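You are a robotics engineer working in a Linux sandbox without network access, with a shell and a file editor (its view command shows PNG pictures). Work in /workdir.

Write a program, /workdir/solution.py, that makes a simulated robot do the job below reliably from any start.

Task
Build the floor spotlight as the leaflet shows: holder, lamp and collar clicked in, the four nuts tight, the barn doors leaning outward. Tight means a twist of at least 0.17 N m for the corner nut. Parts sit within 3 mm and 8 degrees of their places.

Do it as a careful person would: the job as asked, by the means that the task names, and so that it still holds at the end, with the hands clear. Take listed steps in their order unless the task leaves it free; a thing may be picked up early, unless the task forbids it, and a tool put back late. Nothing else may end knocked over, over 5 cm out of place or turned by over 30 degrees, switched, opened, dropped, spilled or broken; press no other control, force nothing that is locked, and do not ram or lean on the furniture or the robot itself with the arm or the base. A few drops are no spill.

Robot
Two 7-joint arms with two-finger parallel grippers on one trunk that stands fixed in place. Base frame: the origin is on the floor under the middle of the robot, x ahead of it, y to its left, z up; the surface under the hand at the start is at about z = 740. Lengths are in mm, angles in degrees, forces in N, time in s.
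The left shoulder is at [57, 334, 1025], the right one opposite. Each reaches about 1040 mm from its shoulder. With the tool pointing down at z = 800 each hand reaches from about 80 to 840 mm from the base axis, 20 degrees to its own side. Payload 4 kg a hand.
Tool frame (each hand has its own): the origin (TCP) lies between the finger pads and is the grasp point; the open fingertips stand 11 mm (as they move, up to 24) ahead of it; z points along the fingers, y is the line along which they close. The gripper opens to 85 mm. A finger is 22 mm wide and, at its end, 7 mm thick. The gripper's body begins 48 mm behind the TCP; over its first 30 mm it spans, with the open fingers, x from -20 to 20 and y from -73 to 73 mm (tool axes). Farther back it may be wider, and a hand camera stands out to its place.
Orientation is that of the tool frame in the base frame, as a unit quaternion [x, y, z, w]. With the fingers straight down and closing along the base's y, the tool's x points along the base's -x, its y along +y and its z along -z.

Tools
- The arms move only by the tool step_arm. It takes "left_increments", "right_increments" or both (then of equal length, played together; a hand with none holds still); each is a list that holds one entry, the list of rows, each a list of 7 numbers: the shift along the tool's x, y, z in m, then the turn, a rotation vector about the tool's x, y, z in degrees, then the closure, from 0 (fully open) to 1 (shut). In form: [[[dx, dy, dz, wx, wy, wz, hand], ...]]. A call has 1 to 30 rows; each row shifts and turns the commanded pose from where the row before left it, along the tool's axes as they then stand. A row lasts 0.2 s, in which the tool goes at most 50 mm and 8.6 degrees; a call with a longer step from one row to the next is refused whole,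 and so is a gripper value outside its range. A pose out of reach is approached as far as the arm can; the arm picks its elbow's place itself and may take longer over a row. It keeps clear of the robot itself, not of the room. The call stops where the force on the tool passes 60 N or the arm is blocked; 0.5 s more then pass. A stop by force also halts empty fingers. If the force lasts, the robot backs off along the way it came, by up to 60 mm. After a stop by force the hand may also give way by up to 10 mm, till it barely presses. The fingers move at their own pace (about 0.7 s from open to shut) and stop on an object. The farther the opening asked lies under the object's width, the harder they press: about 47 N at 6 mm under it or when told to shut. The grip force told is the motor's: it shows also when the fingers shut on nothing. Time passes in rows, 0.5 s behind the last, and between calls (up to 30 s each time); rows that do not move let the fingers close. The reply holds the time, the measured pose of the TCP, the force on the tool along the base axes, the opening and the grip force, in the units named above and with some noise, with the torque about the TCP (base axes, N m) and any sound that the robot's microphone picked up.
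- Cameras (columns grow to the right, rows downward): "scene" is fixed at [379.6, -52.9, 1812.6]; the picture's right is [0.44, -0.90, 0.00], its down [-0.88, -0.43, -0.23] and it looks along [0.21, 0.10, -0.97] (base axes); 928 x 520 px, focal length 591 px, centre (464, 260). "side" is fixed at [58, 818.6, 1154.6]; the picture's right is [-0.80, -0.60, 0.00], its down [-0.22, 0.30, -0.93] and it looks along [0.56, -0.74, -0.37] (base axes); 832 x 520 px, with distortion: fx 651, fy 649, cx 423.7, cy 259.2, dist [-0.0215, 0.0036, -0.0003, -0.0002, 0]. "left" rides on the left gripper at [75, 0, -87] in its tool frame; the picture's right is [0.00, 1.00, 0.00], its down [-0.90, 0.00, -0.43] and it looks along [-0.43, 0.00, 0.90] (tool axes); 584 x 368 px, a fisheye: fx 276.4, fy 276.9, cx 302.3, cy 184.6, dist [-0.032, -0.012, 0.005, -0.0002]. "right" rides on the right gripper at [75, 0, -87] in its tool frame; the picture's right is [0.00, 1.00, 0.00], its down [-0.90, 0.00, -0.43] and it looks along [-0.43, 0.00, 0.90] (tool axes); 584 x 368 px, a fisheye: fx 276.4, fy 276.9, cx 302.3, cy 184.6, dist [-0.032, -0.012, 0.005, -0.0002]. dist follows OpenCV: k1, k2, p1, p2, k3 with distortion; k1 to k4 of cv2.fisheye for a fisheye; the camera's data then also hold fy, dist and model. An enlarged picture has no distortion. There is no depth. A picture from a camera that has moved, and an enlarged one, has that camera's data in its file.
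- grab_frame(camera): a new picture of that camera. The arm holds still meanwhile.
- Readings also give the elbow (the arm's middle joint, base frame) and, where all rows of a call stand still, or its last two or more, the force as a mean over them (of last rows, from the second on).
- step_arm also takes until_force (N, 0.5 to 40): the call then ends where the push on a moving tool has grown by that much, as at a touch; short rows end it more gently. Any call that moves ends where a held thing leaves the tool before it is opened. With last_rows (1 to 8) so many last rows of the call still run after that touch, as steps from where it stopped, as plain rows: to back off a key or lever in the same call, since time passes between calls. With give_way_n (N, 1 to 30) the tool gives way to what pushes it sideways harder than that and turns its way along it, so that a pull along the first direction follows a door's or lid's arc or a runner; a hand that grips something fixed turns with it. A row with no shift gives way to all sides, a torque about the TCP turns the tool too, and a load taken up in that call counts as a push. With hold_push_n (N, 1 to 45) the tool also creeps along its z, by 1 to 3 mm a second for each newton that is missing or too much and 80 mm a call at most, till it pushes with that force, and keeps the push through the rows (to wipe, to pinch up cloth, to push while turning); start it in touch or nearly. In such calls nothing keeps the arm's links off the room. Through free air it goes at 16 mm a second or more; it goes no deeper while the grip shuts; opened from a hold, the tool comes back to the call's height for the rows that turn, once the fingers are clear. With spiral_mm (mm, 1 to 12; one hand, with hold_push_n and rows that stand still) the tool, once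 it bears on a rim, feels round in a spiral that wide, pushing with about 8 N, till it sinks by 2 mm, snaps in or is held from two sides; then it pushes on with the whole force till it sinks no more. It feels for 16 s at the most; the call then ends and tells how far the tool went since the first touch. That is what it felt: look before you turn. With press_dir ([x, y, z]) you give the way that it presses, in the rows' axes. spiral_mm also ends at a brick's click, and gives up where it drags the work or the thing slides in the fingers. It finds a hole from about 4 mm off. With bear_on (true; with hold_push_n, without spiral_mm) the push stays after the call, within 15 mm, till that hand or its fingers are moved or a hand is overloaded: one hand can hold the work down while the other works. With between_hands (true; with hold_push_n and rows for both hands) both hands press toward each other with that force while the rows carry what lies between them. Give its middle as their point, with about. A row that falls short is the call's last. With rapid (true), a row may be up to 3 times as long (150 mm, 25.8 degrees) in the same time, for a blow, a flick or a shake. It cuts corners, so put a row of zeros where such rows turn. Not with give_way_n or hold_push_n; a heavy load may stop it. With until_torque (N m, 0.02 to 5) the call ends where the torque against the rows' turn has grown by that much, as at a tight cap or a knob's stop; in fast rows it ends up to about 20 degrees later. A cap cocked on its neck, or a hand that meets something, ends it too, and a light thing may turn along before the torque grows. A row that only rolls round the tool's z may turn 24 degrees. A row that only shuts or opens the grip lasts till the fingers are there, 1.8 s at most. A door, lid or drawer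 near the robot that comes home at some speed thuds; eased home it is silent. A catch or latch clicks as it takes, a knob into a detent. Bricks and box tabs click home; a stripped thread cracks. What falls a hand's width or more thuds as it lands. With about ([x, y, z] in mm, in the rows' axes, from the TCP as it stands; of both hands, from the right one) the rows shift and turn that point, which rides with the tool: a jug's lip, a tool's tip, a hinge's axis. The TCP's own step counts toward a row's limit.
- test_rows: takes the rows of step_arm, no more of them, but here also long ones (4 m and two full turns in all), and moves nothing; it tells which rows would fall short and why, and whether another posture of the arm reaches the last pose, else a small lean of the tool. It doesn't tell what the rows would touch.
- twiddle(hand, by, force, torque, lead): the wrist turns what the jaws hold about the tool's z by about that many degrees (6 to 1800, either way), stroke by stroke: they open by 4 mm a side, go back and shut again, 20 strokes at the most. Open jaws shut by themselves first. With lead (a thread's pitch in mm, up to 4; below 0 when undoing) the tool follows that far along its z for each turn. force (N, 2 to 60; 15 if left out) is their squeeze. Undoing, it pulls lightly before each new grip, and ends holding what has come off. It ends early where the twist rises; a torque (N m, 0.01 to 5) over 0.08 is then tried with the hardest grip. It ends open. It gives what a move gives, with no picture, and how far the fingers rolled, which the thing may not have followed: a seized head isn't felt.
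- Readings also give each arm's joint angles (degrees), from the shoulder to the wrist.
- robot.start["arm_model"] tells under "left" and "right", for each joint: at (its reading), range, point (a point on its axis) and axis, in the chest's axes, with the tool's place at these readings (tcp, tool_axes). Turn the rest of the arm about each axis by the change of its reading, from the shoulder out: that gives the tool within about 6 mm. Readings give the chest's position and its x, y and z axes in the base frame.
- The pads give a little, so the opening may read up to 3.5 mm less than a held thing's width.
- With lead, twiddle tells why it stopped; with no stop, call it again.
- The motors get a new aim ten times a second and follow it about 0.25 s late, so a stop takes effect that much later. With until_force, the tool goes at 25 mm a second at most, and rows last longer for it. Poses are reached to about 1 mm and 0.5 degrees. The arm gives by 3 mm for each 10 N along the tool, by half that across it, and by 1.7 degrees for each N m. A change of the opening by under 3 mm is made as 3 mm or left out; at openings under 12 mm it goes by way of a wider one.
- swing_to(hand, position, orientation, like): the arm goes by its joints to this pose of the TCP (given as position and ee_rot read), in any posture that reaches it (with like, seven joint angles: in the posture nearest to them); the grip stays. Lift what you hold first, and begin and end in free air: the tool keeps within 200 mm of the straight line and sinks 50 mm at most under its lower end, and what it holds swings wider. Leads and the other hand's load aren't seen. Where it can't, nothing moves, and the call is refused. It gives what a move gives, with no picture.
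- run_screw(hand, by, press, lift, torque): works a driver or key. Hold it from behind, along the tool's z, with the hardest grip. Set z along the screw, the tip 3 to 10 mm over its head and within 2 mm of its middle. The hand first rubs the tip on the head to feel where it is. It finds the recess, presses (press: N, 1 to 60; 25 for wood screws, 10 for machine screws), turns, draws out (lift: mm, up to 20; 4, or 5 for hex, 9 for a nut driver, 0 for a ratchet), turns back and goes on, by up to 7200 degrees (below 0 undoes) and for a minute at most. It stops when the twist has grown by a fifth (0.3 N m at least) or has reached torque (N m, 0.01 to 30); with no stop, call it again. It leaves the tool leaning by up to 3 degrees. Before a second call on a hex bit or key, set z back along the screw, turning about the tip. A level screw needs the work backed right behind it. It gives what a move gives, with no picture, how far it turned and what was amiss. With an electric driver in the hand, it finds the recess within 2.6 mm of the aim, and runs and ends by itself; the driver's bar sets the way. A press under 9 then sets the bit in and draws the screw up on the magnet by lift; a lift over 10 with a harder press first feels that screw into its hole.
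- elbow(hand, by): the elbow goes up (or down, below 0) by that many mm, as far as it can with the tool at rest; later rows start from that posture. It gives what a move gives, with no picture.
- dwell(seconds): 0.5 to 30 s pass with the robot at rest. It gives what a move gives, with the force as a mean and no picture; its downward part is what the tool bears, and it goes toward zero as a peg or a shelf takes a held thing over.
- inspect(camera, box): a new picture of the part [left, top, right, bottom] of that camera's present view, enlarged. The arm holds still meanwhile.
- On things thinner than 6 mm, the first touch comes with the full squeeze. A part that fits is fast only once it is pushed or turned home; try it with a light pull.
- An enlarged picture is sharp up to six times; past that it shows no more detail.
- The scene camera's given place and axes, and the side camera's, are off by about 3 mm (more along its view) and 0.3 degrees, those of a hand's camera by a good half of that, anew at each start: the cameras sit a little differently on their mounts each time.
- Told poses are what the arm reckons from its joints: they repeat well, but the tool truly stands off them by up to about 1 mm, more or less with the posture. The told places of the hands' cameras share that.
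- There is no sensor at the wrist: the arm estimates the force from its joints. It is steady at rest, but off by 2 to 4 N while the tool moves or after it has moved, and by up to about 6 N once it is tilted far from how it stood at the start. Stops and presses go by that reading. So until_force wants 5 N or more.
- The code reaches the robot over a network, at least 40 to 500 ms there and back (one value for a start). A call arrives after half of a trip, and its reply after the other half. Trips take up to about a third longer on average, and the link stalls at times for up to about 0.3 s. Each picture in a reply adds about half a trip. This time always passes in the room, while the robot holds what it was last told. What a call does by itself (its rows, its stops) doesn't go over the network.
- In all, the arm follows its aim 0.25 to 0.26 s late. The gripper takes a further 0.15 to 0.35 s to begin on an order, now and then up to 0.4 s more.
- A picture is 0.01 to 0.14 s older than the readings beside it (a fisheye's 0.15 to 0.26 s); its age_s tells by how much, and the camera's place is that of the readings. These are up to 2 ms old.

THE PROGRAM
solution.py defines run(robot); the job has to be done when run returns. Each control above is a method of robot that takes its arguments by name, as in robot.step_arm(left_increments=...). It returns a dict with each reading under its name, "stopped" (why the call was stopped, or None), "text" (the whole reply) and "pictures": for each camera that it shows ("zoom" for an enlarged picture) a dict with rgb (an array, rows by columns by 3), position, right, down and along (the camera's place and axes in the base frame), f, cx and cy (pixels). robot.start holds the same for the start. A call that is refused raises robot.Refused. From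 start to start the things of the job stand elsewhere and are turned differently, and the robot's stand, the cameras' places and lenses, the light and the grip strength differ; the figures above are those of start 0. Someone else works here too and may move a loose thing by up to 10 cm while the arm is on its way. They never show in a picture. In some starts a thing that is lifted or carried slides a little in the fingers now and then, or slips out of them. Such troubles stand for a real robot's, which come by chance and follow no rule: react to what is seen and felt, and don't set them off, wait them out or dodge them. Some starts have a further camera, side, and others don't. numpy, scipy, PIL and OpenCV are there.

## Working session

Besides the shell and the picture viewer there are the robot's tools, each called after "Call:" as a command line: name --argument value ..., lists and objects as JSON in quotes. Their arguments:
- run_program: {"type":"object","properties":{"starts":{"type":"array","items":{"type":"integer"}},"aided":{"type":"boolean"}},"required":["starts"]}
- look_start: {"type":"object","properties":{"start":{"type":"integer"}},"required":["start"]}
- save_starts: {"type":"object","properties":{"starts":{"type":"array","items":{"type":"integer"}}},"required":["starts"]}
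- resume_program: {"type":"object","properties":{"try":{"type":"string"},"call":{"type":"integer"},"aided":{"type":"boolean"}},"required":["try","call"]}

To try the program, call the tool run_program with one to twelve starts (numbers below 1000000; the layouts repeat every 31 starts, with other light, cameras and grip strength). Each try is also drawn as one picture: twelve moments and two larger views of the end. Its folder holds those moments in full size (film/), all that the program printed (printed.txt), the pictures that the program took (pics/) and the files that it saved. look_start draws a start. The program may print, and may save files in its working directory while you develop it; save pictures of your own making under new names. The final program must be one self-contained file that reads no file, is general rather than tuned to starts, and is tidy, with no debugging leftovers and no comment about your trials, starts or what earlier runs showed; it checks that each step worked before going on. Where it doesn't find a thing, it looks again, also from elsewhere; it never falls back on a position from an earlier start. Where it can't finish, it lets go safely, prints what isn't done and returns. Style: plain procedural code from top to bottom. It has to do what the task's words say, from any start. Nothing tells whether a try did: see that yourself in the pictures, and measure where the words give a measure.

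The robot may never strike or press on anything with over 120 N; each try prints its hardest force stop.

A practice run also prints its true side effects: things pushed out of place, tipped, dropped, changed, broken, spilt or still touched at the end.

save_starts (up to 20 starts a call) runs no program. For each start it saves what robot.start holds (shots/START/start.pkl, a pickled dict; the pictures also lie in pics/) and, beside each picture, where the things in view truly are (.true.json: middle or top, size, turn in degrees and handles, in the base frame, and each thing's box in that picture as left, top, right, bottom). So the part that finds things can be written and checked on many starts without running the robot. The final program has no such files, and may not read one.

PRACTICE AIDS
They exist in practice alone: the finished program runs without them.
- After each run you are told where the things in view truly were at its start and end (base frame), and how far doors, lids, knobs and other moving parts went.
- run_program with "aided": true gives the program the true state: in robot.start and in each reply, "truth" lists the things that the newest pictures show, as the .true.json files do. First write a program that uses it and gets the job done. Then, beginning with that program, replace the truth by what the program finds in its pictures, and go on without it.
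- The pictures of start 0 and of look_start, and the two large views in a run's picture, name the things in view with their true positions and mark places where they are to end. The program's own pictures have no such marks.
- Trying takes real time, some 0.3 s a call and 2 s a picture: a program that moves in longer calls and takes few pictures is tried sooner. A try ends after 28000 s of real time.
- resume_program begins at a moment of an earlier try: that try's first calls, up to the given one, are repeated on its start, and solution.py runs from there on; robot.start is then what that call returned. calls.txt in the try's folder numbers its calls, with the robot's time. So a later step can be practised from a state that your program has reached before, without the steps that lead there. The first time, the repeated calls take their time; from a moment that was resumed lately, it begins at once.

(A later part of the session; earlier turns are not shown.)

```bash
cd /workdir && cat dev/p9_seat.py
```

```text
# ---------------------------------------------------------------- seating a part

def rise_for(step):
    """How far above its seat a part is clear of all that is built."""
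    return max(step["entry"] + (20 if step["kind"] == "nut" else 14), 151 - step["seat"][2, 3])


def ways_to_seat(step, grips, without, hands=HANDS):
    poses = shift(z=step["proud"]) @ seat_of(step) @ likes(step["kind"])
    return ways_to_hold(step["kind"], poses, grips, without, rise_for(step) - step["proud"], hands)


def over_seat(step, height):
    """The pose of the hand that holds its part so high above the seat."""
    return shift(z=height) @ seat_of(step) @ step["like"] @ state["hold"]["grip"]["frame"]


def call_witness(drop):
    """Brings the free hand near the one that holds a part. Returns that hand with each pose from which it is to look."""
    hand = other_than(state["hold"]["hand"])
    poses = witness_poses(hand, state["hold"]["thing"], drop)
    if poses:
        set_grip(hand, 85)
        travel(hand, poses[0])
        refine_assembly(hand)
    return [(hand, pose) for pose in poses]


def bearings(step, thing, hand, witnesses):
    """Pictures of the part with its host, from the witnesses and from the hand. The first corrects the host's pose;
    the others are brought to agree with it on where the host is."""
    host, pictures = of_kind(step["host"])[0], []
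    mouth = carry(seat_of(step), Z * (step["entry"] + SHAPES[step["kind"]]["points"][:, 2].min()))
    for eye, pose in witnesses + [(hand, tool(hand))] * (not witnesses or in_view(hand, mouth)):
        if rows_between(tool(eye), pose) > 0.3:
            travel(eye, pose)
        picture = look(eye, (centre_of(thing) + mouth) / 2, max(65, radius_of(SHAPES[step["kind"]]) + 32))
        seen, score = locate(host, [picture], 3, (1.5, 1.5, 1.5 if pictures else 0.5, 0.1, 0.1, 0.2 if pictures else 1.5), swivel=0)
        if enough(score) and pictures:
            pictures.append({**picture, "pose": host["pose"] @ inv(seen) @ picture["pose"]})
        elif enough(score):
            move(host, seen)
        pictures = pictures or [picture]
    return pictures


def line_up(step):
    """Brings the part in the hand close over its seat and measures it against its host. Returns the witnesses."""
    hold = state["hold"]
    hand, thing, rise = hold["hand"], hold["thing"], rise_for(step)
    hover = over_seat(step, rise)
    aside = raised(hand, shift(*unit(hover[:3, 0] * (1, 1, 0)) * -65) @ hover, 0) if step["kind"] in ("mount", "collar") else None
    travel(hand, hover if aside is None else aside)
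    check_hold()
    if step["kind"] not in FLAT:
        refine_assembly(hand)
        line(hand, over_seat(step, rise))
        line(hand, over_seat(step, min(rise, step["entry"] + 20)), 5, until_force=10)
        carry_along()
    witnesses = call_witness(rise) if step["kind"] in FLAT or step.get("missed") else []
    pictures = bearings(step, thing, hand, witnesses)
    if len(pictures) > 1:
        pose, score = locate(thing, pictures, 9, (2, 2, 2, 2, 2, 4), slide_axes(hand), 20)
    else:
        pose, score = locate(thing, pictures, 2, (0.3, 0.5, 0.25, 0.4, 0.4, 1), slide_axes(hand), 0)
    if enough(score):
        hold["grip"] = {**hold["grip"], "frame": inv(pose) @ tool(hand)}
    if not gripped(hand, hold["grip"]) \
            or not ways_to_hold(step["kind"], [shift(z=step["proud"]) @ seat_of(step) @ step["like"]], [hold["grip"]], [thing], 0, [hand]):
        line(hand, shift(z=max(0, hover[2, 3] - tool(hand)[2, 3])) @ state["aim"][hand], 10)
        raise Trouble("the %s sits badly in the hand" % step["kind"])
    return witnesses


def feel_in(step):
    """Lowers the part in the hand till it bears on something, and tries a little to one side each time that this is the rim.
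    Returns how far it stays above its place."""
    hand, goal, depth = state["hold"]["hand"], over_seat(step, step["proud"]), step["entry"] - step["proud"]
    line(hand, shift(z=max(tool(hand)[2, 3] - goal[2, 3], depth + 8)) @ goal)
    line(hand, shift(z=depth + 6) @ goal, 3, until_force=8)
    rim = goal[2, 3] + depth - 1.6
    for count in range(0 if tool(hand)[2, 3] > rim + 10 else 3 if step["snug"] else 14):
        aim = shift(*carry(turn_z(137.5 * count), X * 0.45 * np.sqrt(count))) @ goal
        above, inside, below = (shift(z=height) @ aim for height in (depth + 3, depth - 7, -11))
        line(hand, above)
        follow(hand, straight(state["aim"][hand], inside, 1.3) + straight(inside, below, max(1.5, depth / 20)), until_force=6)
        if step["snug"] and state["clicks"] < step["clicks"]:
            rim = max(rim, tool(hand)[2, 3] - 1.8)
            press(hand, [state["aim"][hand]] * 8, 22, spiral_mm=2.5)
            relieve(hand)
        if tool(hand)[2, 3] < rim or state["clicks"] >= step["clicks"] > 0 or not gripped(hand, state["hold"]["grip"]):
            break
    for _ in range(3):
        height = tool(hand)[2, 3]
        if goal[2, 3] + 1.3 < height < rim and gripped(hand, state["hold"]["grip"]):
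            line(hand, shift(z=goal[2, 3] - height - 13) @ state["aim"][hand], max(1.5, depth / 25), until_force=9)
        if tool(hand)[2, 3] > height - 0.3:
            break
    carry_along()
    return tool(hand)[2, 3] - goal[2, 3]


def put_home(step, way):
    """Puts the part in the hand into its seat and lets go."""
    hold = state["hold"]
    hand, step["like"] = hold["hand"], inv(shift(z=step["proud"]) @ seat_of(step)) @ way["pose"]
    witnesses = line_up(step)
    short = feel_in(step)
    if gripped(hand, hold["grip"]) and short > max(2.4, (step["entry"] - step["proud"]) / 2):
        line(hand, shift(z=max(rise_for(step) - step["proud"] - short, 5)) @ state["aim"][hand], 8)
        step["missed"] = step.get("missed", 0) + 1
        if step["missed"] % 3 == 0:
            park(other_than(hand))
            put_aside()
        raise Trouble("the %s will not go in" % step["kind"])
    state["hold"] = None
    open_and_leave(hand, hold["grip"])
    check_seat(step, hold["thing"], hand, witnesses[-1:], -step["proud"] - 2.5 < short < 2)


def check_seat(step, thing, hand, witnesses, felt_home):
    """Looks whether the part lies in its seat. If so, it is from now on one with the chassis."""
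    pictures, let_go = bearings(step, thing, hand, witnesses), thing["pose"]
    seat, foot = seat_of(step) @ step["like"], Z * (SHAPES[step["kind"]]["points"][:, 2].min() + step["entry"] / 2)
    sagged = [shift(z=step["proud"]) @ seat @ shift(*foot) @ turn_x(-tilt) @ shift(*-foot) for tilt in {0, step["sag"] / 2, step["sag"]}]
    sights = []
    for thing["pose"] in sagged + [let_go]:
        sights.append(locate(thing, pictures, 0, (1, 1, 1.5, 1.5, 1.5, 1.5)))
    pose, score = max(sights, key=lambda sight: sight[1])
    off = carry(pose, foot) - carry(seat, foot)
    looks_home = norm(off[:2]) < 2.5 and -2.5 < off[2] < step["proud"] + 2.4 and angle_between(pose[:3, 2], seat[:3, 2]) < 3.5 + step["sag"]
    if not (looks_home and enough(score + (0.1 if felt_home else -0.15)) or state["clicks"] >= step["clicks"] > 0):
        step["missed"] = step.get("missed", 0) + 1
        pose, score = max((pose, score), locate(thing, pictures, 15, (3, 3, 3, 6, 6, 6), slide_axes(hand), 35), key=lambda sight: sight[1])
        if not enough(score - 0.1):
            lose(thing)
        thing.update(pose=pose, views=[], unsure=False)
        raise Trouble("the %s is not in its seat" % step["kind"])
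    thing.update(pose=pose if step["kind"] == "leaf" else seat, seat=step["seat"] @ step["like"])
    step["part"] = thing


def centre_on(hand, part, height):
    """Corrects the place of a seated part that stands so high above its seat."""
    refine_assembly(hand)
    seat = part["pose"]
    part["pose"] = shift(z=height) @ seat
    picture = look(hand, centre_of(part), radius_of(SHAPES[part["kind"]]) + 20)
    pose, score = locate(part, [picture], 2, (1, 1, 0.4, 0.2, 0.2, 1), swivel=0)
    part["pose"] = shift(*(pose - seat)[:2, 3]) @ seat if enough(score) else seat


def click_in(step):
    """Pushes the seated part straight down with the fingertips, ever harder, till it clicks."""
    part, (top, width) = step["part"], step["push"]
    grips = [{"frame": shift(z=top + step["proud"]) @ DOWN @ turn_y(lean) @ shift(z=-tip_of(width)), "width": width, "cost": abs(lean) / 3}
             for lean in (0, 3, -3, 6, -6, 10, -10)]
    ways = ways_to_hold(step["kind"], part["pose"] @ likes(step["kind"]), grips, [part], 20)
    if not ways:
        raise Trouble("the %s cannot be pushed" % step["kind"])
    way = min(ways, key=lambda way: way["cost"] + way["grip"]["cost"] + norm(centre_of(part) - state["shoulder"][way["hand"]]) / 25)
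    hand, frame = way["hand"], inv(part["pose"]) @ way["pose"] @ way["grip"]["frame"]
    park(other_than(hand))
    set_grip(hand, width)
    travel(hand, shift(z=20) @ part["pose"] @ frame)
    centre_on(hand, part, step["proud"])
    goal = part["pose"] @ frame
    for above in (12, 7, 4):
        line(hand, shift(z=above) @ goal)
    line(hand, shift(z=-8) @ goal, 3, until_force=6)
    lean = np.zeros(3)
    for force in np.repeat((12, 18, 24, 30, 35, 40, 45), 2):
        drift = (goal - tool(hand))[:3, 3] * (1, 1, 0)
        lean += drift
        if press(hand, between(state["aim"][hand], shift(*drift) @ state["aim"][hand], 6), force)["stopped"]:
            lean[:] = 0
            break
        if state["clicks"] >= step["clicks"]:
            break
    line(hand, shift(*(Z * 0.75 * reading(hand, "ft_force")[2] - lean)) @ state["aim"][hand], 6)
    relieve(hand)
    line(hand, shift(z=25) @ state["aim"][hand], 10)
    if state["clicks"] < step["clicks"]:
        step["pushed"] = step.get("pushed", 0) + 1
        if step["pushed"] % 3 == 0:
            del step["part"], part["seat"]
        raise Trouble("the %s has not clicked" % step["kind"])


def stroke_for(nut):
    """The hand that can best turn the nut clockwise by rolling its wrist, and its poses on the way, relative to the nut.
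    It leans only as far as its reach demands."""
    points, boxes, best = obstacles(centre_of(nut), [nut]), hand_boxes(22.4, 29), (np.inf,)
    for hand in HANDS:
        outward = centre_of(nut) - state["shoulder"][hand]
        for lean in range(16):
            pivot = shift(*carry(nut["pose"], Z * (10.2 + lean / 25))) @ turn_z(heading(outward)) @ turn_y(-lean)
            tools = np.array([pivot @ turn_z(-yaw) @ DOWN @ shift(z=3.8 - lean / 25 - tip_of(22.4)) for yaw in range(0, 360, 8)])
            strains = strain(hand, shift(z=8) @ tools)
            runs = ndimage.label([cost < 1.2 and room(pose, boxes, points) > 0.5 for pose, cost in zip(tools, strains)] * 2)[0]
            run = np.flatnonzero(runs == np.bincount(runs, minlength=2)[1:].argmax() + 1)[:37] % len(tools)
            cost = 30 / max(len(run), 1) + lean / 5 + strains.min() + norm(outward) / 1000
            if len(run) > 9 and cost < best[0]:
                best = cost, hand, inv(nut["pose"]) @ tools[run]
    if best[0] == np.inf:
        raise Trouble("the nut cannot be turned")
    return best[1:]


def holds_twist(hand, poses):
    """Rolls the hand through the poses with open fingers, then with the hardest grip. Tells whether the nut adds the twist asked for."""
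    idle = [follow(hand, [pose])[hand + "_torque"][2] for pose in poses[1:]]
    follow(hand, poses[::-2])
    set_grip(hand, 0)
    twists = sorted(follow(hand, [pose])[hand + "_torque"][2] for pose in poses[1:])
    return np.mean(twists[len(twists) // 2:]) - np.mean(idle) > TIGHT + 0.02


def tighten(step):
    """Screws the nut down, stroke by stroke, till it lies on the mount and is tight. The long strokes are made
    with a light grip, which slips before the chassis turns."""
    nut, tight = step["part"], False
    hand, frames = stroke_for(nut)
    park(other_than(hand))
    set_grip(hand, 29)
    travel(hand, nut["pose"] @ frames[0] @ shift(z=-30))
    height = max(0, step["proud"] - step.setdefault("turns", 0))
    centre_on(hand, nut, height)
    goal, most = shift(z=height) @ nut["pose"] @ frames[0], max(step["turns"] + 2, step["proud"] + 3)
    line(hand, goal @ shift(z=-16))
    line(hand, goal, 4, until_force=8)
    if rows_between(tool(hand), goal, 4) > 1:
        line(hand, goal @ shift(z=-25), 12)
        raise Trouble("the fingers do not get round the nut")
    while step["turns"] < most:
        poses = list(shift(z=max(0, step["proud"] - step["turns"] - 0.7)) @ nut["pose"] @ frames)
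        stroke = poses[::3]
        if step["turns"] > step["proud"]:
            tight, stroke = holds_twist(hand, poses[:9]), poses[9::3]
            if tight:
                break
        set_grip(hand, 19.5)
        if follow(hand, stroke)["stopped"] or not gripped(hand, {"width": 22.4}):
            break
        step["turns"] += (len(poses[::3]) - 1) * 24 / 360
        set_grip(hand, 29)
        follow(hand, poses[::3][::-1])
    open_and_leave(hand, {"width": 21}, 25)
    refine_assembly(hand)
    pose, score = locate(nut, [look(hand, centre_of(nut), 30)], 0, (0.5, 0.5, 3, 0.5, 0.5, 1))
    if not tight or not enough(score) or pose[2, 3] > nut["pose"][2, 3] + 3:
        raise Trouble("the nut is not tight")


# ---------------------------------------------------------------- the job

def plan_for(step):
    """The best part for the step, and the way to get it to its seat."""
    kind, hold, best = step["kind"], state["hold"], ({"cost": np.inf}, None)
    direct = ways_to_seat(step, [hold["grip"]], [hold["thing"]], [hold["hand"]]) if hold else []
    if direct:
        return {"cost": 0, "last": direct[0]}, hold["thing"]
    for thing in [hold["thing"]] if hold else loose(kind):
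        if hold:
            firsts = [{"hand": hold["hand"], "grip": hold["grip"], "cost": 0, "index": -1}]
        else:
            firsts = ways_to_hold(kind, thing["pose"] @ likes(kind), grips_of(kind), [thing], lift_for(thing))
        plan = route(thing, firsts, ways_to_seat(step, grips_of(kind), [thing]))
        plan["cost"] -= 3 * bool(thing.get("views"))
        if plan["cost"] < best[0]["cost"]:
            best = plan, thing
    return best


def fetch(step):
    """Does the next action that brings a part nearer to the step's seat."""
    if not state["hold"]:
        if "lost at" in state:
            return study(state.pop("lost at"), 150)
        if not loose(step["kind"]):
            return seek(step["kind"])
        for thing in loose(step["kind"]):
            if thing.get("unsure"):
                return make_sure(thing)
    plan, thing = plan_for(step)
    if thing is None:
        if state["hold"]:
            put_aside()
        for thing in loose(step["kind"]):
            thing["unsure"] = True
        vary_grips(step["kind"])
        raise Trouble("there is no way to take a %s to its seat" % step["kind"])
    if not state["hold"]:
        way, views = plan["first"], thing.setdefault("views", [])
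        hand, goal = way["hand"], way["pose"] @ way["grip"]["frame"]
        park(other_than(hand))
        if len(views) > 2 or any(hand == other and norm(turn_vector(inv(view) @ goal)) < 35 for other, view in views):
            pick_up(thing, way)
        else:
            set_grip(hand, 70)
            travel(hand, viewpoint(hand, goal))
            refine(hand, thing)
            views.append((hand, goal))
    elif "last" in plan:
        park(other_than(state["hold"]["hand"]))
        put_home(step, plan["last"])
    elif "down" in plan:
        set_down(plan["down"])
    else:
        pass_over(plan)


def recover():
    """Eases the hands after trouble, and notes a part that has slipped out of them."""
    call("dwell", seconds=2)
    for hand in HANDS:
        relieve(hand)
    hold = state["hold"]
    if hold and not gripped(hold["hand"], hold["grip"]):
        carry_along()
        hold["grip"] = {**hold["grip"], "width": set_grip(hold["hand"], 0)}
        if hold["grip"]["width"] > 0.9:
            put_aside()
        state["hold"] = None
        lose(hold["thing"])


def advance(step):
    """Does the next action that the step calls for."""
    if "part" not in step:
        fetch(step)
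    elif state["clicks"] < step["clicks"]:
        click_in(step)
    else:
        if step["kind"] == "nut":
            tighten(step)
        step["done"] = True


def begin(robot):
    pictures = robot.start["pictures"]
    state.update(robot=robot, readings=dict(robot.start), things=[], refuted=[], grips={}, hold=None, clicks=0, troubles=0,
                 correction=dict.fromkeys(HANDS, np.eye(4)), closure=dict.fromkeys(HANDS, 0.0))
    state["steps"] = [{**step, "clicks": sum(bool(other["push"]) for other in STEPS[:index + 1]) * bool(step["push"]), "done": False}
                      for index, step in enumerate(STEPS)]
    state["shoulder"] = {hand: np.array(robot.start["chest position"]) + (60, 330 * SIDE[hand], 0) for hand in HANDS}
    state["aim"] = {hand: tool(hand) for hand in HANDS}
    state["lenses"] = {"scene": pictures["scene"], **{hand: {**pictures[hand], "mount": inv(tool(hand)) @ camera_pose(pictures[hand])} for hand in HANDS}}
    state["meeting spots"] = [np.array([x, y, 980.0]) for x in (430, 520) for y in (-80, 80)]
    for hand in HANDS:
        calibrate(hand)
    find_chassis()


def build():
    """Takes the steps in their order, each till it is done or has gone wrong too often."""
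    for step in state["steps"]:
        state["troubles"], troubled = 0, False
        for _ in range(40):
            try:
                if troubled:
                    recover()
                troubled = False
                if not step["done"]:
                    advance(step)
            except (Trouble, state["robot"].Refused) as trouble:
                print("%s: %s" % (step["kind"], trouble))
                state["troubles"], troubled = state["troubles"] + 1, True
                if state["troubles"] > 8:
                    break
        if not step["done"]:
            return


def run(robot):
    try:
        begin(robot)
        build()
        if state["hold"]:
            put_aside()
        for hand in HANDS:
            park(hand)
    except (Trouble, robot.Refused) as trouble:
        print(trouble)
    left = [step["kind"] for step in state["steps"] if not step["done"]]
    print("Not done: " + ", ".join(left) if left else "The spotlight is built.")
```

```bash
cd /workdir && cat dev/p6_see.py; cat dev/harness.py; cat dev/build.sh
```

```text
# ---------------------------------------------------------------- looking from nearby

def look(hand, point, half):
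    """An enlarged picture, from the hand's camera, of what lies within half (mm) of the point."""
    lens = state["lenses"][hand]
    ray = carry(inv(tool(hand) @ lens["mount"]), point)
    reach = min(lens["f"] * half / norm(ray), 150)
    middle = np.array([lens["cx"], lens["cy"]]) + lens["f"] * np.radians(angle_between(ray, Z)) * unit(ray[:2])
    middle = np.clip(middle, reach + 1, np.subtract(lens["rgb"].shape[1::-1], reach + 1))
    call("dwell", seconds=0.5)
    reply = call("inspect", camera=hand, box=np.r_[middle - reach, middle + reach].tolist())
    return as_picture(reply["pictures"]["zoom"], state["correction"][hand])


def in_view(hand, point):
    return angle_between(carry(inv(tool(hand) @ state["lenses"][hand]["mount"]), point), Z) < 25


def pads_at(width):
    tip = tip_of(width)
    side = [(11, tip - 37.5), (11, tip - 4.65), (9.65, tip - 1.35), (6.35, tip)]
    outline = side + [(-x, z) for x, z in side[::-1]]
    pad = prism(outline, width / 2, width / 2 + 1.55) + prism(outline, width / 2 + 1.55, width / 2 + 6.62)
    return shape_of(round_about(moved(turn_x(90), pad), 2), 1)


def calibrate(hand):
    """Learns from the finger pads how the hand's camera sits on its mount. Returns how well they showed."""
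    scores = []
    for width, play in ((85, 3), (45, 0.5)):
        width = set_grip(hand, width)
        picture = look(hand, tool(hand)[:3, 3], 25 + 0.4 * width)
        pads, score = max((fit(pads_at(width), tool(hand) @ shift(x, y), [picture], (play, play, play, 0.1, 0.1, 0.1),
                               widths=(play / 2, 0.7, 0.4, 0.25), prior=tool(hand))
                           for x, y in ((0, 0), (play, 0), (-play, 0), (0, play), (0, -play))), key=lambda item: item[1])
        state["correction"][hand] = state["correction"][hand] @ inv(picture["pose"]) @ tool(hand) @ inv(pads) @ picture["pose"]
        scores.append(score)
    return min(scores)


def hand_solid(hand):
    width = float(reading(hand, "grip_width"))
    faces = [face for corners in hand_boxes(width, width)[:4] for face in box(*corners.T.ravel())]
    return shape_of(round_about(faces, 2), 50), tool(hand)


def blockers_of(thing):
    """What may hide the thing: the hands and the things about it."""
    hands = [hand_solid(hand) for hand in HANDS if norm(tool(hand)[:3, 3] - centre_of(thing)) < 300]
    return hands + solids(centre_of(thing), radius_of(SHAPES[thing["kind"]]) + 40, [thing])


def likely_poses(shape, pose, picture, blockers, axes, reach, swivel):
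    """The poses that best suit the picture's edges, the shape being shifted along the first two axes and turned about the third."""
    chosen = visible_edges(shape, pose, picture, blockers, 260)
    if len(chosen) < 10:
        return []
    pivot, step = carry(pose, middle_of(shape)), max(1.2, reach / 14)
    scale = min(1.0, 2 * norm(pivot - picture["pose"][:3, 3]) / picture["f"] / step)
    image = cv2.resize(picture["image"], None, fx=scale, fy=scale, interpolation=cv2.INTER_AREA)
    stack = stacked(edge_layers(image), image[:0, :, 0], 3).reshape(8, *image.shape[:2])
    steps = np.arange(-int(reach / step), int(reach / step) + 1) * step
    shifts, found = np.array([(a, b) for a in steps for b in steps]) @ axes[:, :2].T, []
    for angle in np.linspace(-swivel, swivel, 2 * int(np.radians(swivel) * radius_of(shape) / step + 0.7) + 1) if swivel else (0,):
        turned = nudged(pose, pivot, np.r_[0, 0, 0, axes[:, 2] * angle])
        points = carry(turned, shape["points"][chosen])
        along = project(picture, points + shape["tangents"][chosen] @ turned[:3, :3].T) - project(picture, points)
        layers = np.round(np.arctan2(along[:, 0], -along[:, 1]) * 8 / np.pi).astype(int) % 8
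        pixels = np.clip((project(picture, points + shifts[:, None]) + 0.5) * scale, 0, np.subtract(image.shape[1::-1], 1)).astype(int)
        scores = stack[layers, pixels[..., 1], pixels[..., 0]].mean(1)
        found += [(scores[index], shift(*shifts[index]) @ turned) for index in np.argsort(-scores)[:12]]
    kept = []
    for _, candidate in sorted(found, key=lambda item: -item[0]):
        if len(kept) < 3 and all(rows_between(candidate, other, 2.5 * step) > 1 for other in kept):
            kept.append(candidate)
    return kept


def facing(thing, eye):
    """How squarely the eye sees the face of a flat part: 0 from its edge, 1 from the front. 1 for other parts."""
    return abs(unit(centre_of(thing) - eye) @ thing["pose"][:3, :3] @ FLAT[thing["kind"]]) if thing["kind"] in FLAT else 1.0


def locate(thing, pictures, reach, play, axes=np.eye(3), swivel=6):
    """The pose at which the pictures show a thing that is thought to be within reach (mm), and the share of its edges found.
    A flat part seen from its edge is not shifted in its plane."""
    shape, blockers, pose = SHAPES[thing["kind"]], blockers_of(thing), thing["pose"]
    picture = max(pictures, key=lambda picture: facing(thing, picture["pose"][:3, 3]))
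    if facing(thing, picture["pose"][:3, 3]) < 0.22:
        normal = FLAT[thing["kind"]]
        return fit(shape, pose, pictures, (0.02, 0.02, 2, 0.5, 0.5, 0.02), blockers, axes=pose[:3, :3] @ np.c_[X, np.cross(normal, X), normal])
    swivel = 0 if KINDS[thing["kind"]]["round"] and abs(pose[:3, 2] @ axes[:, 2]) > 0.95 else swivel
    starts = [pose] + (likely_poses(shape, pose, picture, blockers, axes, reach, swivel) if reach else [])
    widths = (max(1, reach / 14), 0.6, 0.3)
    fits = [fit(shape, start, pictures, play, blockers, (1.8,) * (len(pictures) > 1) + widths, axes, pose if reach < 10 else None) for start in starts]
    return max(fits, key=lambda item: item[1] - 0.04 * norm(item[0][:3, 3] - pose[:3, 3]) / max(reach, 1))


def move(thing, pose):
    """Sets a thing to the pose. What is built on the chassis goes along with it."""
    change = pose @ inv(thing["pose"])
    for other in state["things"]:
        if other is thing or "seat" in other and thing is state["chassis"]:
            other["pose"] = change @ other["pose"]


def lettering(picture, pose):
    """Above 0 if the picture shows letters on the front of a chassis at that pose, below 0 if it shows none."""
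    rows = carry(pose, [[(x, -y, 8.2) for x in range(-24, 25)] for y in (59.5, 61, 62.5)])
    pixels, seen = project(picture, rows), np.ones(rows.shape[:2], bool)
    for shape, other in solids(pose[:3, 3], 100):
        seen &= ~hidden(carry(inv(other), picture["pose"][:3, 3]), carry(inv(other), rows.reshape(-1, 3)), shape).reshape(seen.shape)
    seen &= (np.abs(pixels / picture["image"].shape[1::-1] - 0.5) < 0.5).all(2)
    steps = np.abs(np.diff(np.log(sample(picture["image"], pixels).mean(2) + 10)))[seen[:, 1:] & seen[:, :-1]]
    return np.median(steps) - 0.03 if len(steps) > 60 else 0.0


def scene_tiles():
    size = np.array(state["lenses"]["scene"]["rgb"].shape[1::-1])
    boxes = [np.r_[corner, corner + 0.34 * size] for corner in size * [(x, y) for y in (0, 0.33, 0.66) for x in (0, 0.33, 0.66)]]
    return [as_picture(call("inspect", camera="scene", box=np.minimum(part, np.r_[size, size]).tolist())["pictures"]["zoom"])
            for part in boxes]


# ======== development harness
import pickle, time, os, traceback, re
np.set_printoptions(precision=2, suppress=True, linewidth=220)
H = {"calls": 0, "t0": time.time(), "n": 0}
LOG = open("log.txt", "a", buffering=1)
def say(*a): print(*a, file=LOG)
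def f3(v): return "[" + " ".join("%.1f" % x for x in np.ravel(v)) + "]"
_call = call
def call(control, **a):
    try: r = _call(control, **a)
    except state["robot"].Refused as e:
        say("  !! REFUSED", control, e); H["refused"] = H.get("refused", 0) + 1
        if H["refused"] > 2: raise KeyboardInterrupt
        raise
    H["calls"] += 1
    if r.get("truth"): H["truth"] = r["truth"]
    special = {k: v for k, v in a.items() if not k.endswith("increments") and k not in ("box", "press_dir")}
    if control == "step_arm": h = "left" if "left_increments" in a else "right"
    else: h = a.get("hand")
    if control in ("twiddle", "swing_to") or control == "step_arm" and (special or r["stopped"]) or re.search("heard", r["text"]):
        text = " | ".join(l for l in r["text"].split("\n") if l.strip() and not re.match(r"(time|left_|right_|chest|truth|\w+ joints allow)", l))[:600]
        say("   #%d t%.0f" % (H["calls"], r["time"]), control, special, *( (f3(r[h + "_position"]), "F", f3(r[h + "_ft_force"]), "w", r[h + "_grip_width"]) if h else ()), text)
    return r
def overlay(thing, pose, picture, blockers, name):
    im = np.clip(picture["image"][..., ::-1] / 255, 0, 1) ** 0.7 * 255; im = np.ascontiguousarray(im.astype(np.uint8)); sh = SHAPES[thing["kind"]]
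    for u in project(picture, carry(pose, sh["points"][visible_edges(sh, pose, picture, blockers, 500)])): cv2.circle(im, (int(u[0] * 16), int(u[1] * 16)), 10, (0, 0, 255), -1, cv2.LINE_AA, 4)
    return im
_locate = locate
def locate(thing, pictures, reach, play, *a, **k):
    t0 = time.time(); pose, score = _locate(thing, pictures, reach, play, *a, **k); H["n"] += 1
    m = middle_of(SHAPES[thing["kind"]]); name = "o%04d_%03d.jpg" % (H["calls"], H["n"])
    say("   locate", thing["kind"], "%.2f" % score, "at", f3(carry(pose, m)), "moved", f3(carry(pose, m) - centre_of(thing)), f3(turn_vector(pose @ inv(thing["pose"]))), name, "%.1fs" % (time.time() - t0))
    near = [x for x in H.get("truth", []) if thing["kind"].split()[-1] in x["name"] and "centre" in x]
    if near and thing["kind"] != "chassis":
        x = min(near, key=lambda x: norm(x["centre"] - carry(pose, m))); say("        truth off", f3(x["centre"] - carry(pose, m)), "tilt", x.get("tilt"), "mine %.0f" % angle_between(pose[:3, 2], Z), "yaw", x.get("yaw"), "mine %.0f" % heading(pose[:3, 0]))
    cv2.imwrite(name, np.hstack([overlay(thing, pose, picture, blockers_of(thing), name) for picture in pictures]), [1, 85])
    return pose, score
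def describe(way):
    t = way["pose"] @ way["grip"]["frame"] if "pose" in way else np.eye(4)
    return "%s lean%.0f w%.0f gap%.0f gc%.1f" % (way["hand"], angle_between(t[:3, 2], -Z), way["grip"]["width"], way.get("gap", 0), way["grip"]["cost"])
_plan_for = plan_for
def plan_for(*a, **k):
    t0 = time.time(); plan, thing = _plan_for(*a, **k)
    say("  plan %.1f" % plan["cost"], *[key + ":" + describe(plan[key]) for key in ("first", "last", "down") if key in plan], "taken w%.0f" % plan["taken"]["width"] if "taken" in plan else "", "%.1fs" % (time.time() - t0))
    return plan, thing
_hazard = hazard
def hazard(*a):
    H.setdefault("haz", []).append(_hazard(*a)); return H["haz"][-1]
_travel = travel
def travel(hand, goal, *a, **k):
    H["haz"] = []; t0 = state["readings"]["time"]; _travel(hand, goal, *a, **k); t = tool(hand)
    say("   travel", hand, f3(goal[:3, 3]), "ways", len(H["haz"]), "lack %.0f" % min(H["haz"]), "err", f3(t[:3, 3] - goal[:3, 3]), f3(turn_vector(t @ inv(goal))), "q3 %.0f" % reading(hand, "joint angles")[2], "%.0fs" % (state["readings"]["time"] - t0))
_set_grip = set_grip
def set_grip(hand, width):
    w = _set_grip(hand, width)
    if width == 0: say("   shut", hand, w, "F", f3(reading(hand, "ft_force")))
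    return w
_line = line
def line(hand, pose, *a, **k):
    r = _line(hand, pose, *a, **k); t = tool(hand)
    say("     line", hand, "err", f3(t[:3, 3] - pose[:3, 3]), f3(turn_vector(t @ inv(pose)))); return r
def traced(name):
    f = globals()[name]
    def g(*a, **k):
        say("  >", name, "#%d t%.0f real%.0f" % (H["calls"], state.get("readings", {}).get("time", 0), time.time() - H["t0"]))
        try: return f(*a, **k)
        except Trouble as e: say("  !!", name, e); raise
    globals()[name] = g
for name in TRACED:
    if name in globals(): traced(name)
_advance = advance
def advance(step, *a, **k):
    pickle.dump({k: v for k, v in state.items() if k not in ("robot", "grips")}, open("ck%04d.pkl" % H["calls"], "wb"))
    n = [s is step for s in state["steps"]].index(True); say("STEP", n, step["kind"], "#%d" % H["calls"])
    if STOP is not None and n >= STOP or state["troubles"] > globals().get("MOST", 9) or time.time() - H["t0"] > globals().get("LIMIT", 9e9): raise KeyboardInterrupt
    return _advance(step, *a, **k)
_begin = begin
def begin(robot):
    if RESUME:
        state.update(pickle.load(open(RESUME, "rb")), robot=robot, grips={}); H["calls"] = int(RESUME[-8:-4])
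        state["readings"].update(robot.start)
        if "steps" not in state:
            for t in state["things"]:
                if "seat" not in t: t["survey"] = 1
            state.update(clicks=2, troubles=0, steps=[{**step, "clicks": sum(bool(o["push"]) for o in STEPS[:i + 1]) * bool(step["push"]), "done": i < 9} for i, step in enumerate(STEPS)])
        for mine, step in zip(state["steps"], STEPS): mine.update(step)
    else: _begin(robot)
    only = globals().get("ONLY", {}).get(int(os.getcwd().split("start")[-1]))
    if only:
        for i, s in enumerate(state["steps"]):
            s["done"] = s["done"] or i not in only
            if s["push"]: s["clicks"] = state["clicks"] + sum(bool(o["push"]) and not o["done"] for o in state["steps"][:i + 1])
_run = run
def run(robot):
    try: _run(robot)
    except KeyboardInterrupt: pass
    except Exception: traceback.print_exc(file=LOG); print(traceback.format_exc()[-500:])
    print("calls", H["calls"], "sim %.0f" % state["readings"]["time"], "real %.0f" % (time.time() - H["t0"]), "cpu %.0f" % time.process_time(), "steps", sum(s["done"] for s in state["steps"]))
#!/bin/bash
# usage: build.sh final | build.sh dev [STOP] [RESUME.pkl] [extra.py]
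cd /workdir
cat dev/p[1-9]_*.py > solution.py
if [ "$1" = dev ]; then
  echo "STOP=${2:-None}; RESUME='${3:+/workdir/$3}'; TRACED='survey pick_up pass_over set_down put_home refine tighten study make_sure recover nudge click_in put_aside find_chassis check_seat seek call_witness feel_in holds_twist'.split()" >> solution.py
  cat dev/harness.py >> solution.py
  [ -n "$4" ] && cat $4 >> solution.py
fi
python3 -c "import ast;ast.parse(open('/workdir/solution.py').read())" && wc -l solution.py
```

```bash
cd /workdir && cat dev/p4_find.py
```

```text
# ---------------------------------------------------------------- searching a picture for a shape

def plan_view(pictures, low, high, grain):
    """The pictures of one camera, laid together as if it looked straight down on that part of the table."""
    eye, (width, height) = pictures[0]["pose"][:3, 3], (np.subtract(high, low) / grain).astype(int)
    image = np.zeros((height, width, 3), np.float32)
    onto_table = np.array([[grain, 0, low[0]], [0, -grain, high[1]], [0, 0, TABLE], [0, 0, 1]])
    for picture in pictures:
        lens = np.array([[picture["f"], 0, picture["centre"][0]], [0, picture["f"], picture["centre"][1]], [0, 0, 1]])
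        blurred = cv2.GaussianBlur(picture["image"], (0, 0), 0.3 * grain * picture["f"] / (eye[2] - TABLE))
        cv2.warpPerspective(blurred, lens @ inv(picture["pose"])[:3] @ onto_table, (width, height), image,
                            cv2.WARP_INVERSE_MAP | cv2.INTER_LINEAR, cv2.BORDER_TRANSPARENT)
    return {"image": image, "pose": shift(*eye) @ turn_x(180), "f": (eye[2] - TABLE) / grain, "grain": grain,
            "centre": np.array([eye[0] - low[0], high[1] - eye[1]]) / grain}


def at_height(view, pixel, height):
    ray = view["pose"][:3, :3] @ np.append((pixel - view["centre"]) / view["f"], 1)
    return view["pose"][:3, 3] + ray * (height - view["pose"][2, 3]) / ray[2]


def tints_of(view):
    """Brightness, red over blue and red over green, as logarithms and measured against the table around."""
    image, stride = view["image"] + 4, int(15 / view["grain"])
    small = image[stride // 2::stride, stride // 2::stride].copy()
    small = small[tuple(ndimage.distance_transform_edt(small.max(2) < 5, return_distances=False, return_indices=True))]
    table = cv2.blur(ndimage.percentile_filter(small, 75, size=(23, 23, 1)), (5, 5))
    red, green, blue = np.moveaxis(np.log(image / cv2.resize(table, image.shape[1::-1])), 2, 0)
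    return (red + green + blue) / 3, red - blue, red - green


def likeness(tints, colour):
    return np.max([np.prod([np.clip(1 - np.maximum(low - tint, tint - high) / soft, 0, 1)
                            for tint, (low, high), soft in zip(tints, ranges, (0.15, 0.06, 0.05))], 0) for ranges in colour], 0)


def edge_layers(image):
    """How much of an edge there is at each pixel, for each of eight directions."""
    logs = np.log(image + 25)
    dx, dy = cv2.Sobel(logs, -1, 1, 0, scale=1 / 8), cv2.Sobel(logs, -1, 0, 1, scale=1 / 8)
    doubled = np.dstack([(dx * dx - dy * dy).sum(2), 2 * (dx * dy).sum(2)])
    power = norm(doubled)
    return [np.clip(doubled @ np.float32((np.cos(angle), np.sin(angle))) / (power + 1e-9), 0, 1) ** 2 * power / (power + 0.05 ** 2)
            for angle in np.arange(8) * np.pi / 4]


def stacked(layers, paint, spread):
    layers = np.array([cv2.blur(cv2.dilate(layer, np.ones((spread, spread))), (3, 3)) for layer in layers])
    return np.vstack([*(layers - 0.6 * layers.mean(0)) * 1.2, paint])


def visible_paint(shape, pose, view):
    return shape["paint"][~hidden(carry(inv(pose), view["pose"][:3, 3]), shape["paint"], shape)]


def scores_at(shape, pose, view, stack, offsets, aspects):
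    """How well the view shows the shape at the pose, shifted across the view by each of the offsets (pixels).
    aspects remembers which points show from which side."""
    seen = inv(view["pose"]) @ pose
    side = tuple(np.round(unit(seen[:3, 3] @ seen[:3, :3]) * 7))
    if side not in aspects:
        chosen, paint = visible_edges(shape, pose, view, most=130), visible_paint(shape, pose, view)
        edges = shape["points"][chosen]
        aspects[side] = len(edges), np.vstack([edges + shape["tangents"][chosen], edges, paint, shape["anchor"]])
    count, points = aspects[side]
    if count < 8 or len(points) < 2 * count + 2:
        return np.zeros(len(offsets))
    local = np.float32(carry(seen, points))
    pixels = local[:, :2] / local[:, 2:] * np.float32(view["f"]) + np.float32(view["centre"])
    along, pixels, scale = pixels[:count] - pixels[count:2 * count], pixels[count:], local[-1, 2] / local[count:, 2]
    size = cv2.contourArea(cv2.convexHull(pixels)) ** 0.25
    pixels[:count, 1] += np.round(np.arctan2(along[:, 0], -along[:, 1]) * 8 / np.pi) % 8 * len(view["image"])
    pixels[count:, 1] += 8 * len(view["image"])
    columns, rows = (offsets[:, (axis, 2)] @ np.array([scale, pixels[:, axis]]) for axis in (0, 1))
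    weights = np.float32(np.repeat((0.65 / count, 0.35 / (len(pixels) - count)), (count, len(pixels) - count)))
    return (cv2.remap(stack, columns, rows, cv2.INTER_NEAREST) @ weights - 0.3) * size


def slack_of(kind):
    return float(np.clip(radius_of(SHAPES[kind]) / 16, 1.5, 5))


def search(kind, lies, view, layers, paint, region):
    """Poses, the likeliest first, at which the view may show the thing with its anchor in the region."""
    shape, stride = SHAPES[kind], round(slack_of(kind) / view["grain"])
    stack, found = stacked(layers, paint, stride | 1), []
    count, labels = cv2.connectedComponents(np.uint8(region[::stride, ::stride]))
    for label in range(1, count):
        spots = np.argwhere(labels == label)[:, ::-1] * stride
        cells = (spots - spots.min(0)) // min(250 / view["grain"], 170 * stride) @ (1, 100)
        for cell in np.unique(cells):
            here, aspects = spots[cells == cell], {}
            middle = here.mean(0)
            offsets = np.float32(np.c_[here - middle, np.ones(len(here))])
            for lie in lies:
                anchor = carry(lie, shape["anchor"])
                scores = scores_at(shape, shift(*at_height(view, middle, anchor[2]) - anchor) @ lie, view, stack, offsets, aspects)
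                found += [(scores[index], here[index], anchor, lie) for index in np.argsort(-scores)[:1 + 150 // len(lies)]]
    return [shift(*at_height(view, best, anchor[2]) - anchor) @ lie
            for score, best, anchor, lie in sorted(found, key=lambda item: -item[0])[:600] if score > 0]


def resting(kind, frame, lift=0.0):
    return shift(z=TABLE + lift - carry(frame, SHAPES[kind]["points"])[:, 2].min()) @ frame


def usual_lies(kind):
    step = np.degrees(1.6 * slack_of(kind) / radius_of(SHAPES[kind]))
    return [resting(kind, turn_z(yaw) @ lie, KINDS[kind]["lift"])
            for lie in KINDS[kind]["lies"] for yaw in np.arange(0, KINDS[kind]["yaws"] + 1e-3, step)]


def any_lies(kind):
    index = np.arange(9 if KINDS[kind]["round"] else 100) + 0.5
    slopes = np.degrees(np.arccos(1 - 2 * index / len(index)))
    return [resting(kind, turn_z(yaw) @ turn_x(slope) @ turn_z(137.5 * spin), 3)
            for spin, slope in zip(index, slopes) for yaw in range(0, 360, 12)]


def apart(kind, first, second):
    """The farthest that a point of the thing lies from where any of its like would lie at the other pose."""
    points = SHAPES[kind]["points"][::7] * ((0, 0, 1) if KINDS[kind]["round"] else 1)
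    return min(norm(carry(first @ same, points) - carry(second, points)).max() for same in symmetries(kind))


def symmetries(kind):
    return [turn_z(360 * index / KINDS[kind]["fold"]) for index in range(KINDS[kind]["fold"])]


def silhouette(shape, pose, view):
    mask = np.zeros(view["image"].shape[:2], np.uint8)
    for triangle in project(view, carry(pose, shape["triangles"])):
        cv2.fillConvexPoly(mask, np.int32(triangle.round()), 1)
    return cv2.dilate(mask, np.ones((3, 3))) > 0


def showing(pictures, kind, pose):
    points = carry(pose, SHAPES[kind]["points"][::9])
    return [picture for picture in pictures
            if (np.abs(project(picture, points) / picture["image"].shape[1::-1] - 0.5) < 0.5).all(1).any()]


def solids(near, reach, without=()):
    """Shape and pose of the known things about a point."""
    return [(SHAPES[thing["kind"]], thing["pose"]) for thing in state["things"]
            if not any(thing is other for other in without)
            and norm(centre_of(thing) - near) < reach + radius_of(SHAPES[thing["kind"]])]


def centre_of(thing):
    return carry(thing["pose"], middle_of(SHAPES[thing["kind"]]))


def rating(kind, pose, score, view, paint):
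    spots = project(view, carry(pose, visible_paint(SHAPES[kind], pose, view)))
    if len(spots) < 3:
        return 0.0
    narrow = min(cv2.minAreaRect(np.float32(spots))[1]) * view["grain"]
    return score * np.sqrt(sample(paint, spots[None]).mean() * (min(1, narrow / 16) if kind == "leaf" else 1))


def distinct(kind, poses, most):
    kept = []
    for pose in poses:
        if len(kept) < most and all(apart(kind, pose, other) > min(5 * slack_of(kind), 12) for other in kept):
            kept.append(pose)
    return kept


def blobs(paint, slack, most):
    """The thickest patches of a colour, somewhat widened."""
    count, labels = cv2.connectedComponents(cv2.dilate(np.uint8(cv2.blur(paint, (3, 3)) > 0.5), np.ones((int(2 * slack) | 1,) * 2)))
    weights = np.bincount(labels.ravel(), cv2.distanceTransform(np.uint8(paint > 0.5), cv2.DIST_L2, 3).ravel() ** 2)[1:]
    return np.isin(labels, np.argsort(-weights)[:most] + 1)


def table_of(view, tints):
    """The outline of the bare, bright surface that lies before the robot."""
    (left, top), (right, bottom) = project(view, [(450, 500, TABLE), (850, -200, TABLE)]).astype(int)
    green = view["image"][..., 1]
    bare = (likeness(tints, BARE) > 0.5) & (green > 0.6 * np.percentile(green[top:bottom, left:right], 70))
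    labels = cv2.connectedComponents(cv2.erode(np.uint8(bare), np.ones((3, 3))))[1]
    table = labels == np.bincount(labels[top:bottom, left:right].ravel(), minlength=2)[1:].argmax() + 1
    return cv2.convexHull(cv2.findNonZero(np.uint8(table)))[:, 0]


def covered(thing, view, tints):
    """The pixels that a known thing accounts for. Parts may lie on the bare wooden things."""
    mask = silhouette(SHAPES[thing["kind"]], thing["pose"], view)
    if KINDS[thing["kind"]]["colour"] is WOOD:
        mask &= (likeness(tints, WOOD) > 0.3) & (tints[1] < 4.3 * tints[2])
    return mask


def of_kind(kind):
    return [thing for thing in state["things"] if thing["kind"] == kind]


def stocked_rack(pose, view, tints):
    """The rack and the panels in its slots; the two bluest are the plain ones."""
    poses = [pose @ shift(0, slot, 6) for slot in SLOTS]
    top = [(x, y, z) for x in range(-30, 31, 5) for y in (-1, 0, 1) for z in (70, 78)]
    order = np.argsort([sample(tints[2], project(view, carry(panel, top))[None]).mean() for panel in poses])
    return [{"kind": "panel rack", "pose": pose}] + [
        {"kind": "plain panel" if rank < 2 else "louvred panel", "pose": poses[index]} for rank, index in enumerate(order)]


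def candidates(kind, poses, pictures, second, usual):
    """The poses fitted to the pictures, with their scores. A second picture, from elsewhere,
    also tells height and tilt, and which way up the thing is."""
    shape, slack, fitted = SHAPES[kind], slack_of(kind), []
    play = (5, 5, 5 if KINDS[kind]["lift"] else 0.5, 0.5, 0.5, 5) if usual else (5, 5, 8 if second else 2, 8, 8, 8)
    if second and usual and kind not in FLAT:
        poses = poses + [pose @ shift(z=2 * middle_of(shape)[2]) @ turn_y(180) for pose in poses[:4]]
    for pose in poses:
        blockers = solids(pose[:3, 3], radius_of(shape)) if usual or not second else []
        pose, score = fit(shape, pose, showing(pictures, kind, pose), play, blockers, (slack, slack / 2, 0.5))
        if second:
            blockers = solids(pose[:3, 3], radius_of(shape))
            if usual:
                fitted.append(fit(shape, pose, pictures + second, play, blockers, (0.5,)))
            pose = fit(shape, pose, pictures + second, (5, 5, 10, 12, 12, 12), (), (2.5, 1.5, 1))[0]
            pose, score = fit(shape, pose, pictures + second, (2, 2, 2, 4, 4, 4), blockers, (0.7, 0.4))
            score -= 0.03
        fitted.append((pose, score))
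    return [item for item in fitted if all(kind != other or norm(item[0][:3, 3] - place) > 25 for other, place in state["refuted"])]


def find_missing(pictures, second, view, tints, free, usual, least):
    """Adds what the free part of the view shows of the things not known: as they are apt to lie, or lying any way."""
    layers = edge_layers(view["image"])
    for thing in state["things"]:
        free = free & ~covered(thing, view, tints)
    for kind, facts in KINDS.items():
        wanted = facts["count"] - len(of_kind("panel rack" if kind == "stocked rack" else kind))
        if wanted <= 0 or least and not facts["loose"] or kind == "chassis" and not usual:
            continue
        paint = likeness(tints, facts["colour"]) * free
        region = blobs(paint, slack_of(kind), 4 * wanted + 6 if usual else wanted + 1)
        poses = search(kind, usual_lies(kind) if usual else any_lies(kind), view, layers, paint, region)
        fitted = candidates(kind, distinct(kind, poses, (6 + 5 * wanted) * (1 if usual else 3)), pictures, second, usual)
        for _ in range(wanted if fitted else 0):
            ratings = [rating(kind, pose, score, view, paint) for pose, score in fitted]
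            if max(ratings) < (least or facts["least"]):
                break
            pose = fitted[np.argmax(ratings)][0]
            new = stocked_rack(pose, view, tints) if kind == "stocked rack" else [{"kind": kind, "pose": pose, "unsure": bool(least)}]
            state["things"] += new
            for thing in new:
                free = free & ~covered(thing, view, tints)
            paint = paint * free


def within(outline, view, margin=0):
    """The pixels that show the inside of an outline on the table, widened by the margin, but not the leaflet's shadow."""
    pixels = np.int32(project(view, np.c_[outline, np.full(len(outline), TABLE)]))
    mask = cv2.fillConvexPoly(np.zeros(view["image"].shape[:2], np.uint8), pixels, 1)
    mask = cv2.dilate(mask, np.ones((int(2 * margin / view["grain"]) | 1,) * 2)) * (view["image"].max(2) > 0)
    for leaflet in of_kind("leaflet"):
        shadow = np.int32(project(view, carry(leaflet["pose"], [(-8, -220, 0), (-8, 220, 0), (900, 320, 0), (900, -320, 0)])))
        cv2.fillConvexPoly(mask, shadow, 0)
    return mask > 0


def missing():
    return [kind for kind, facts in KINDS.items() if facts["loose"] and len(of_kind(kind)) < facts["count"]]


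def read_table(pictures, view):
    """Seeks what is missing in ever less usual places and poses."""
    tints = tints_of(view)
    if "table" not in state:
        state["table"] = np.float32([at_height(view, pixel, TABLE)[:2] for pixel in table_of(view, tints)])
    for margin, usual, least in ((0, True, None), (0, False, 0.5), (50, True, 0.45)):
        if missing() or not least:
            find_missing(pictures, [], view, tints, within(state["table"], view, margin), usual, least)


def read_close_up(pictures, views):
    """Seeks what is missing in two pictures of one place, taking what is clear before what is doubtful."""
    for usual, least in ((True, 0.62), (False, 0.53), (True, 0.4)):
        for picture, second, view in zip(pictures, pictures[::-1], views):
            if missing():
                find_missing([picture], [second], view, tints_of(view), within(state["table"], view, 50), usual, least)
```

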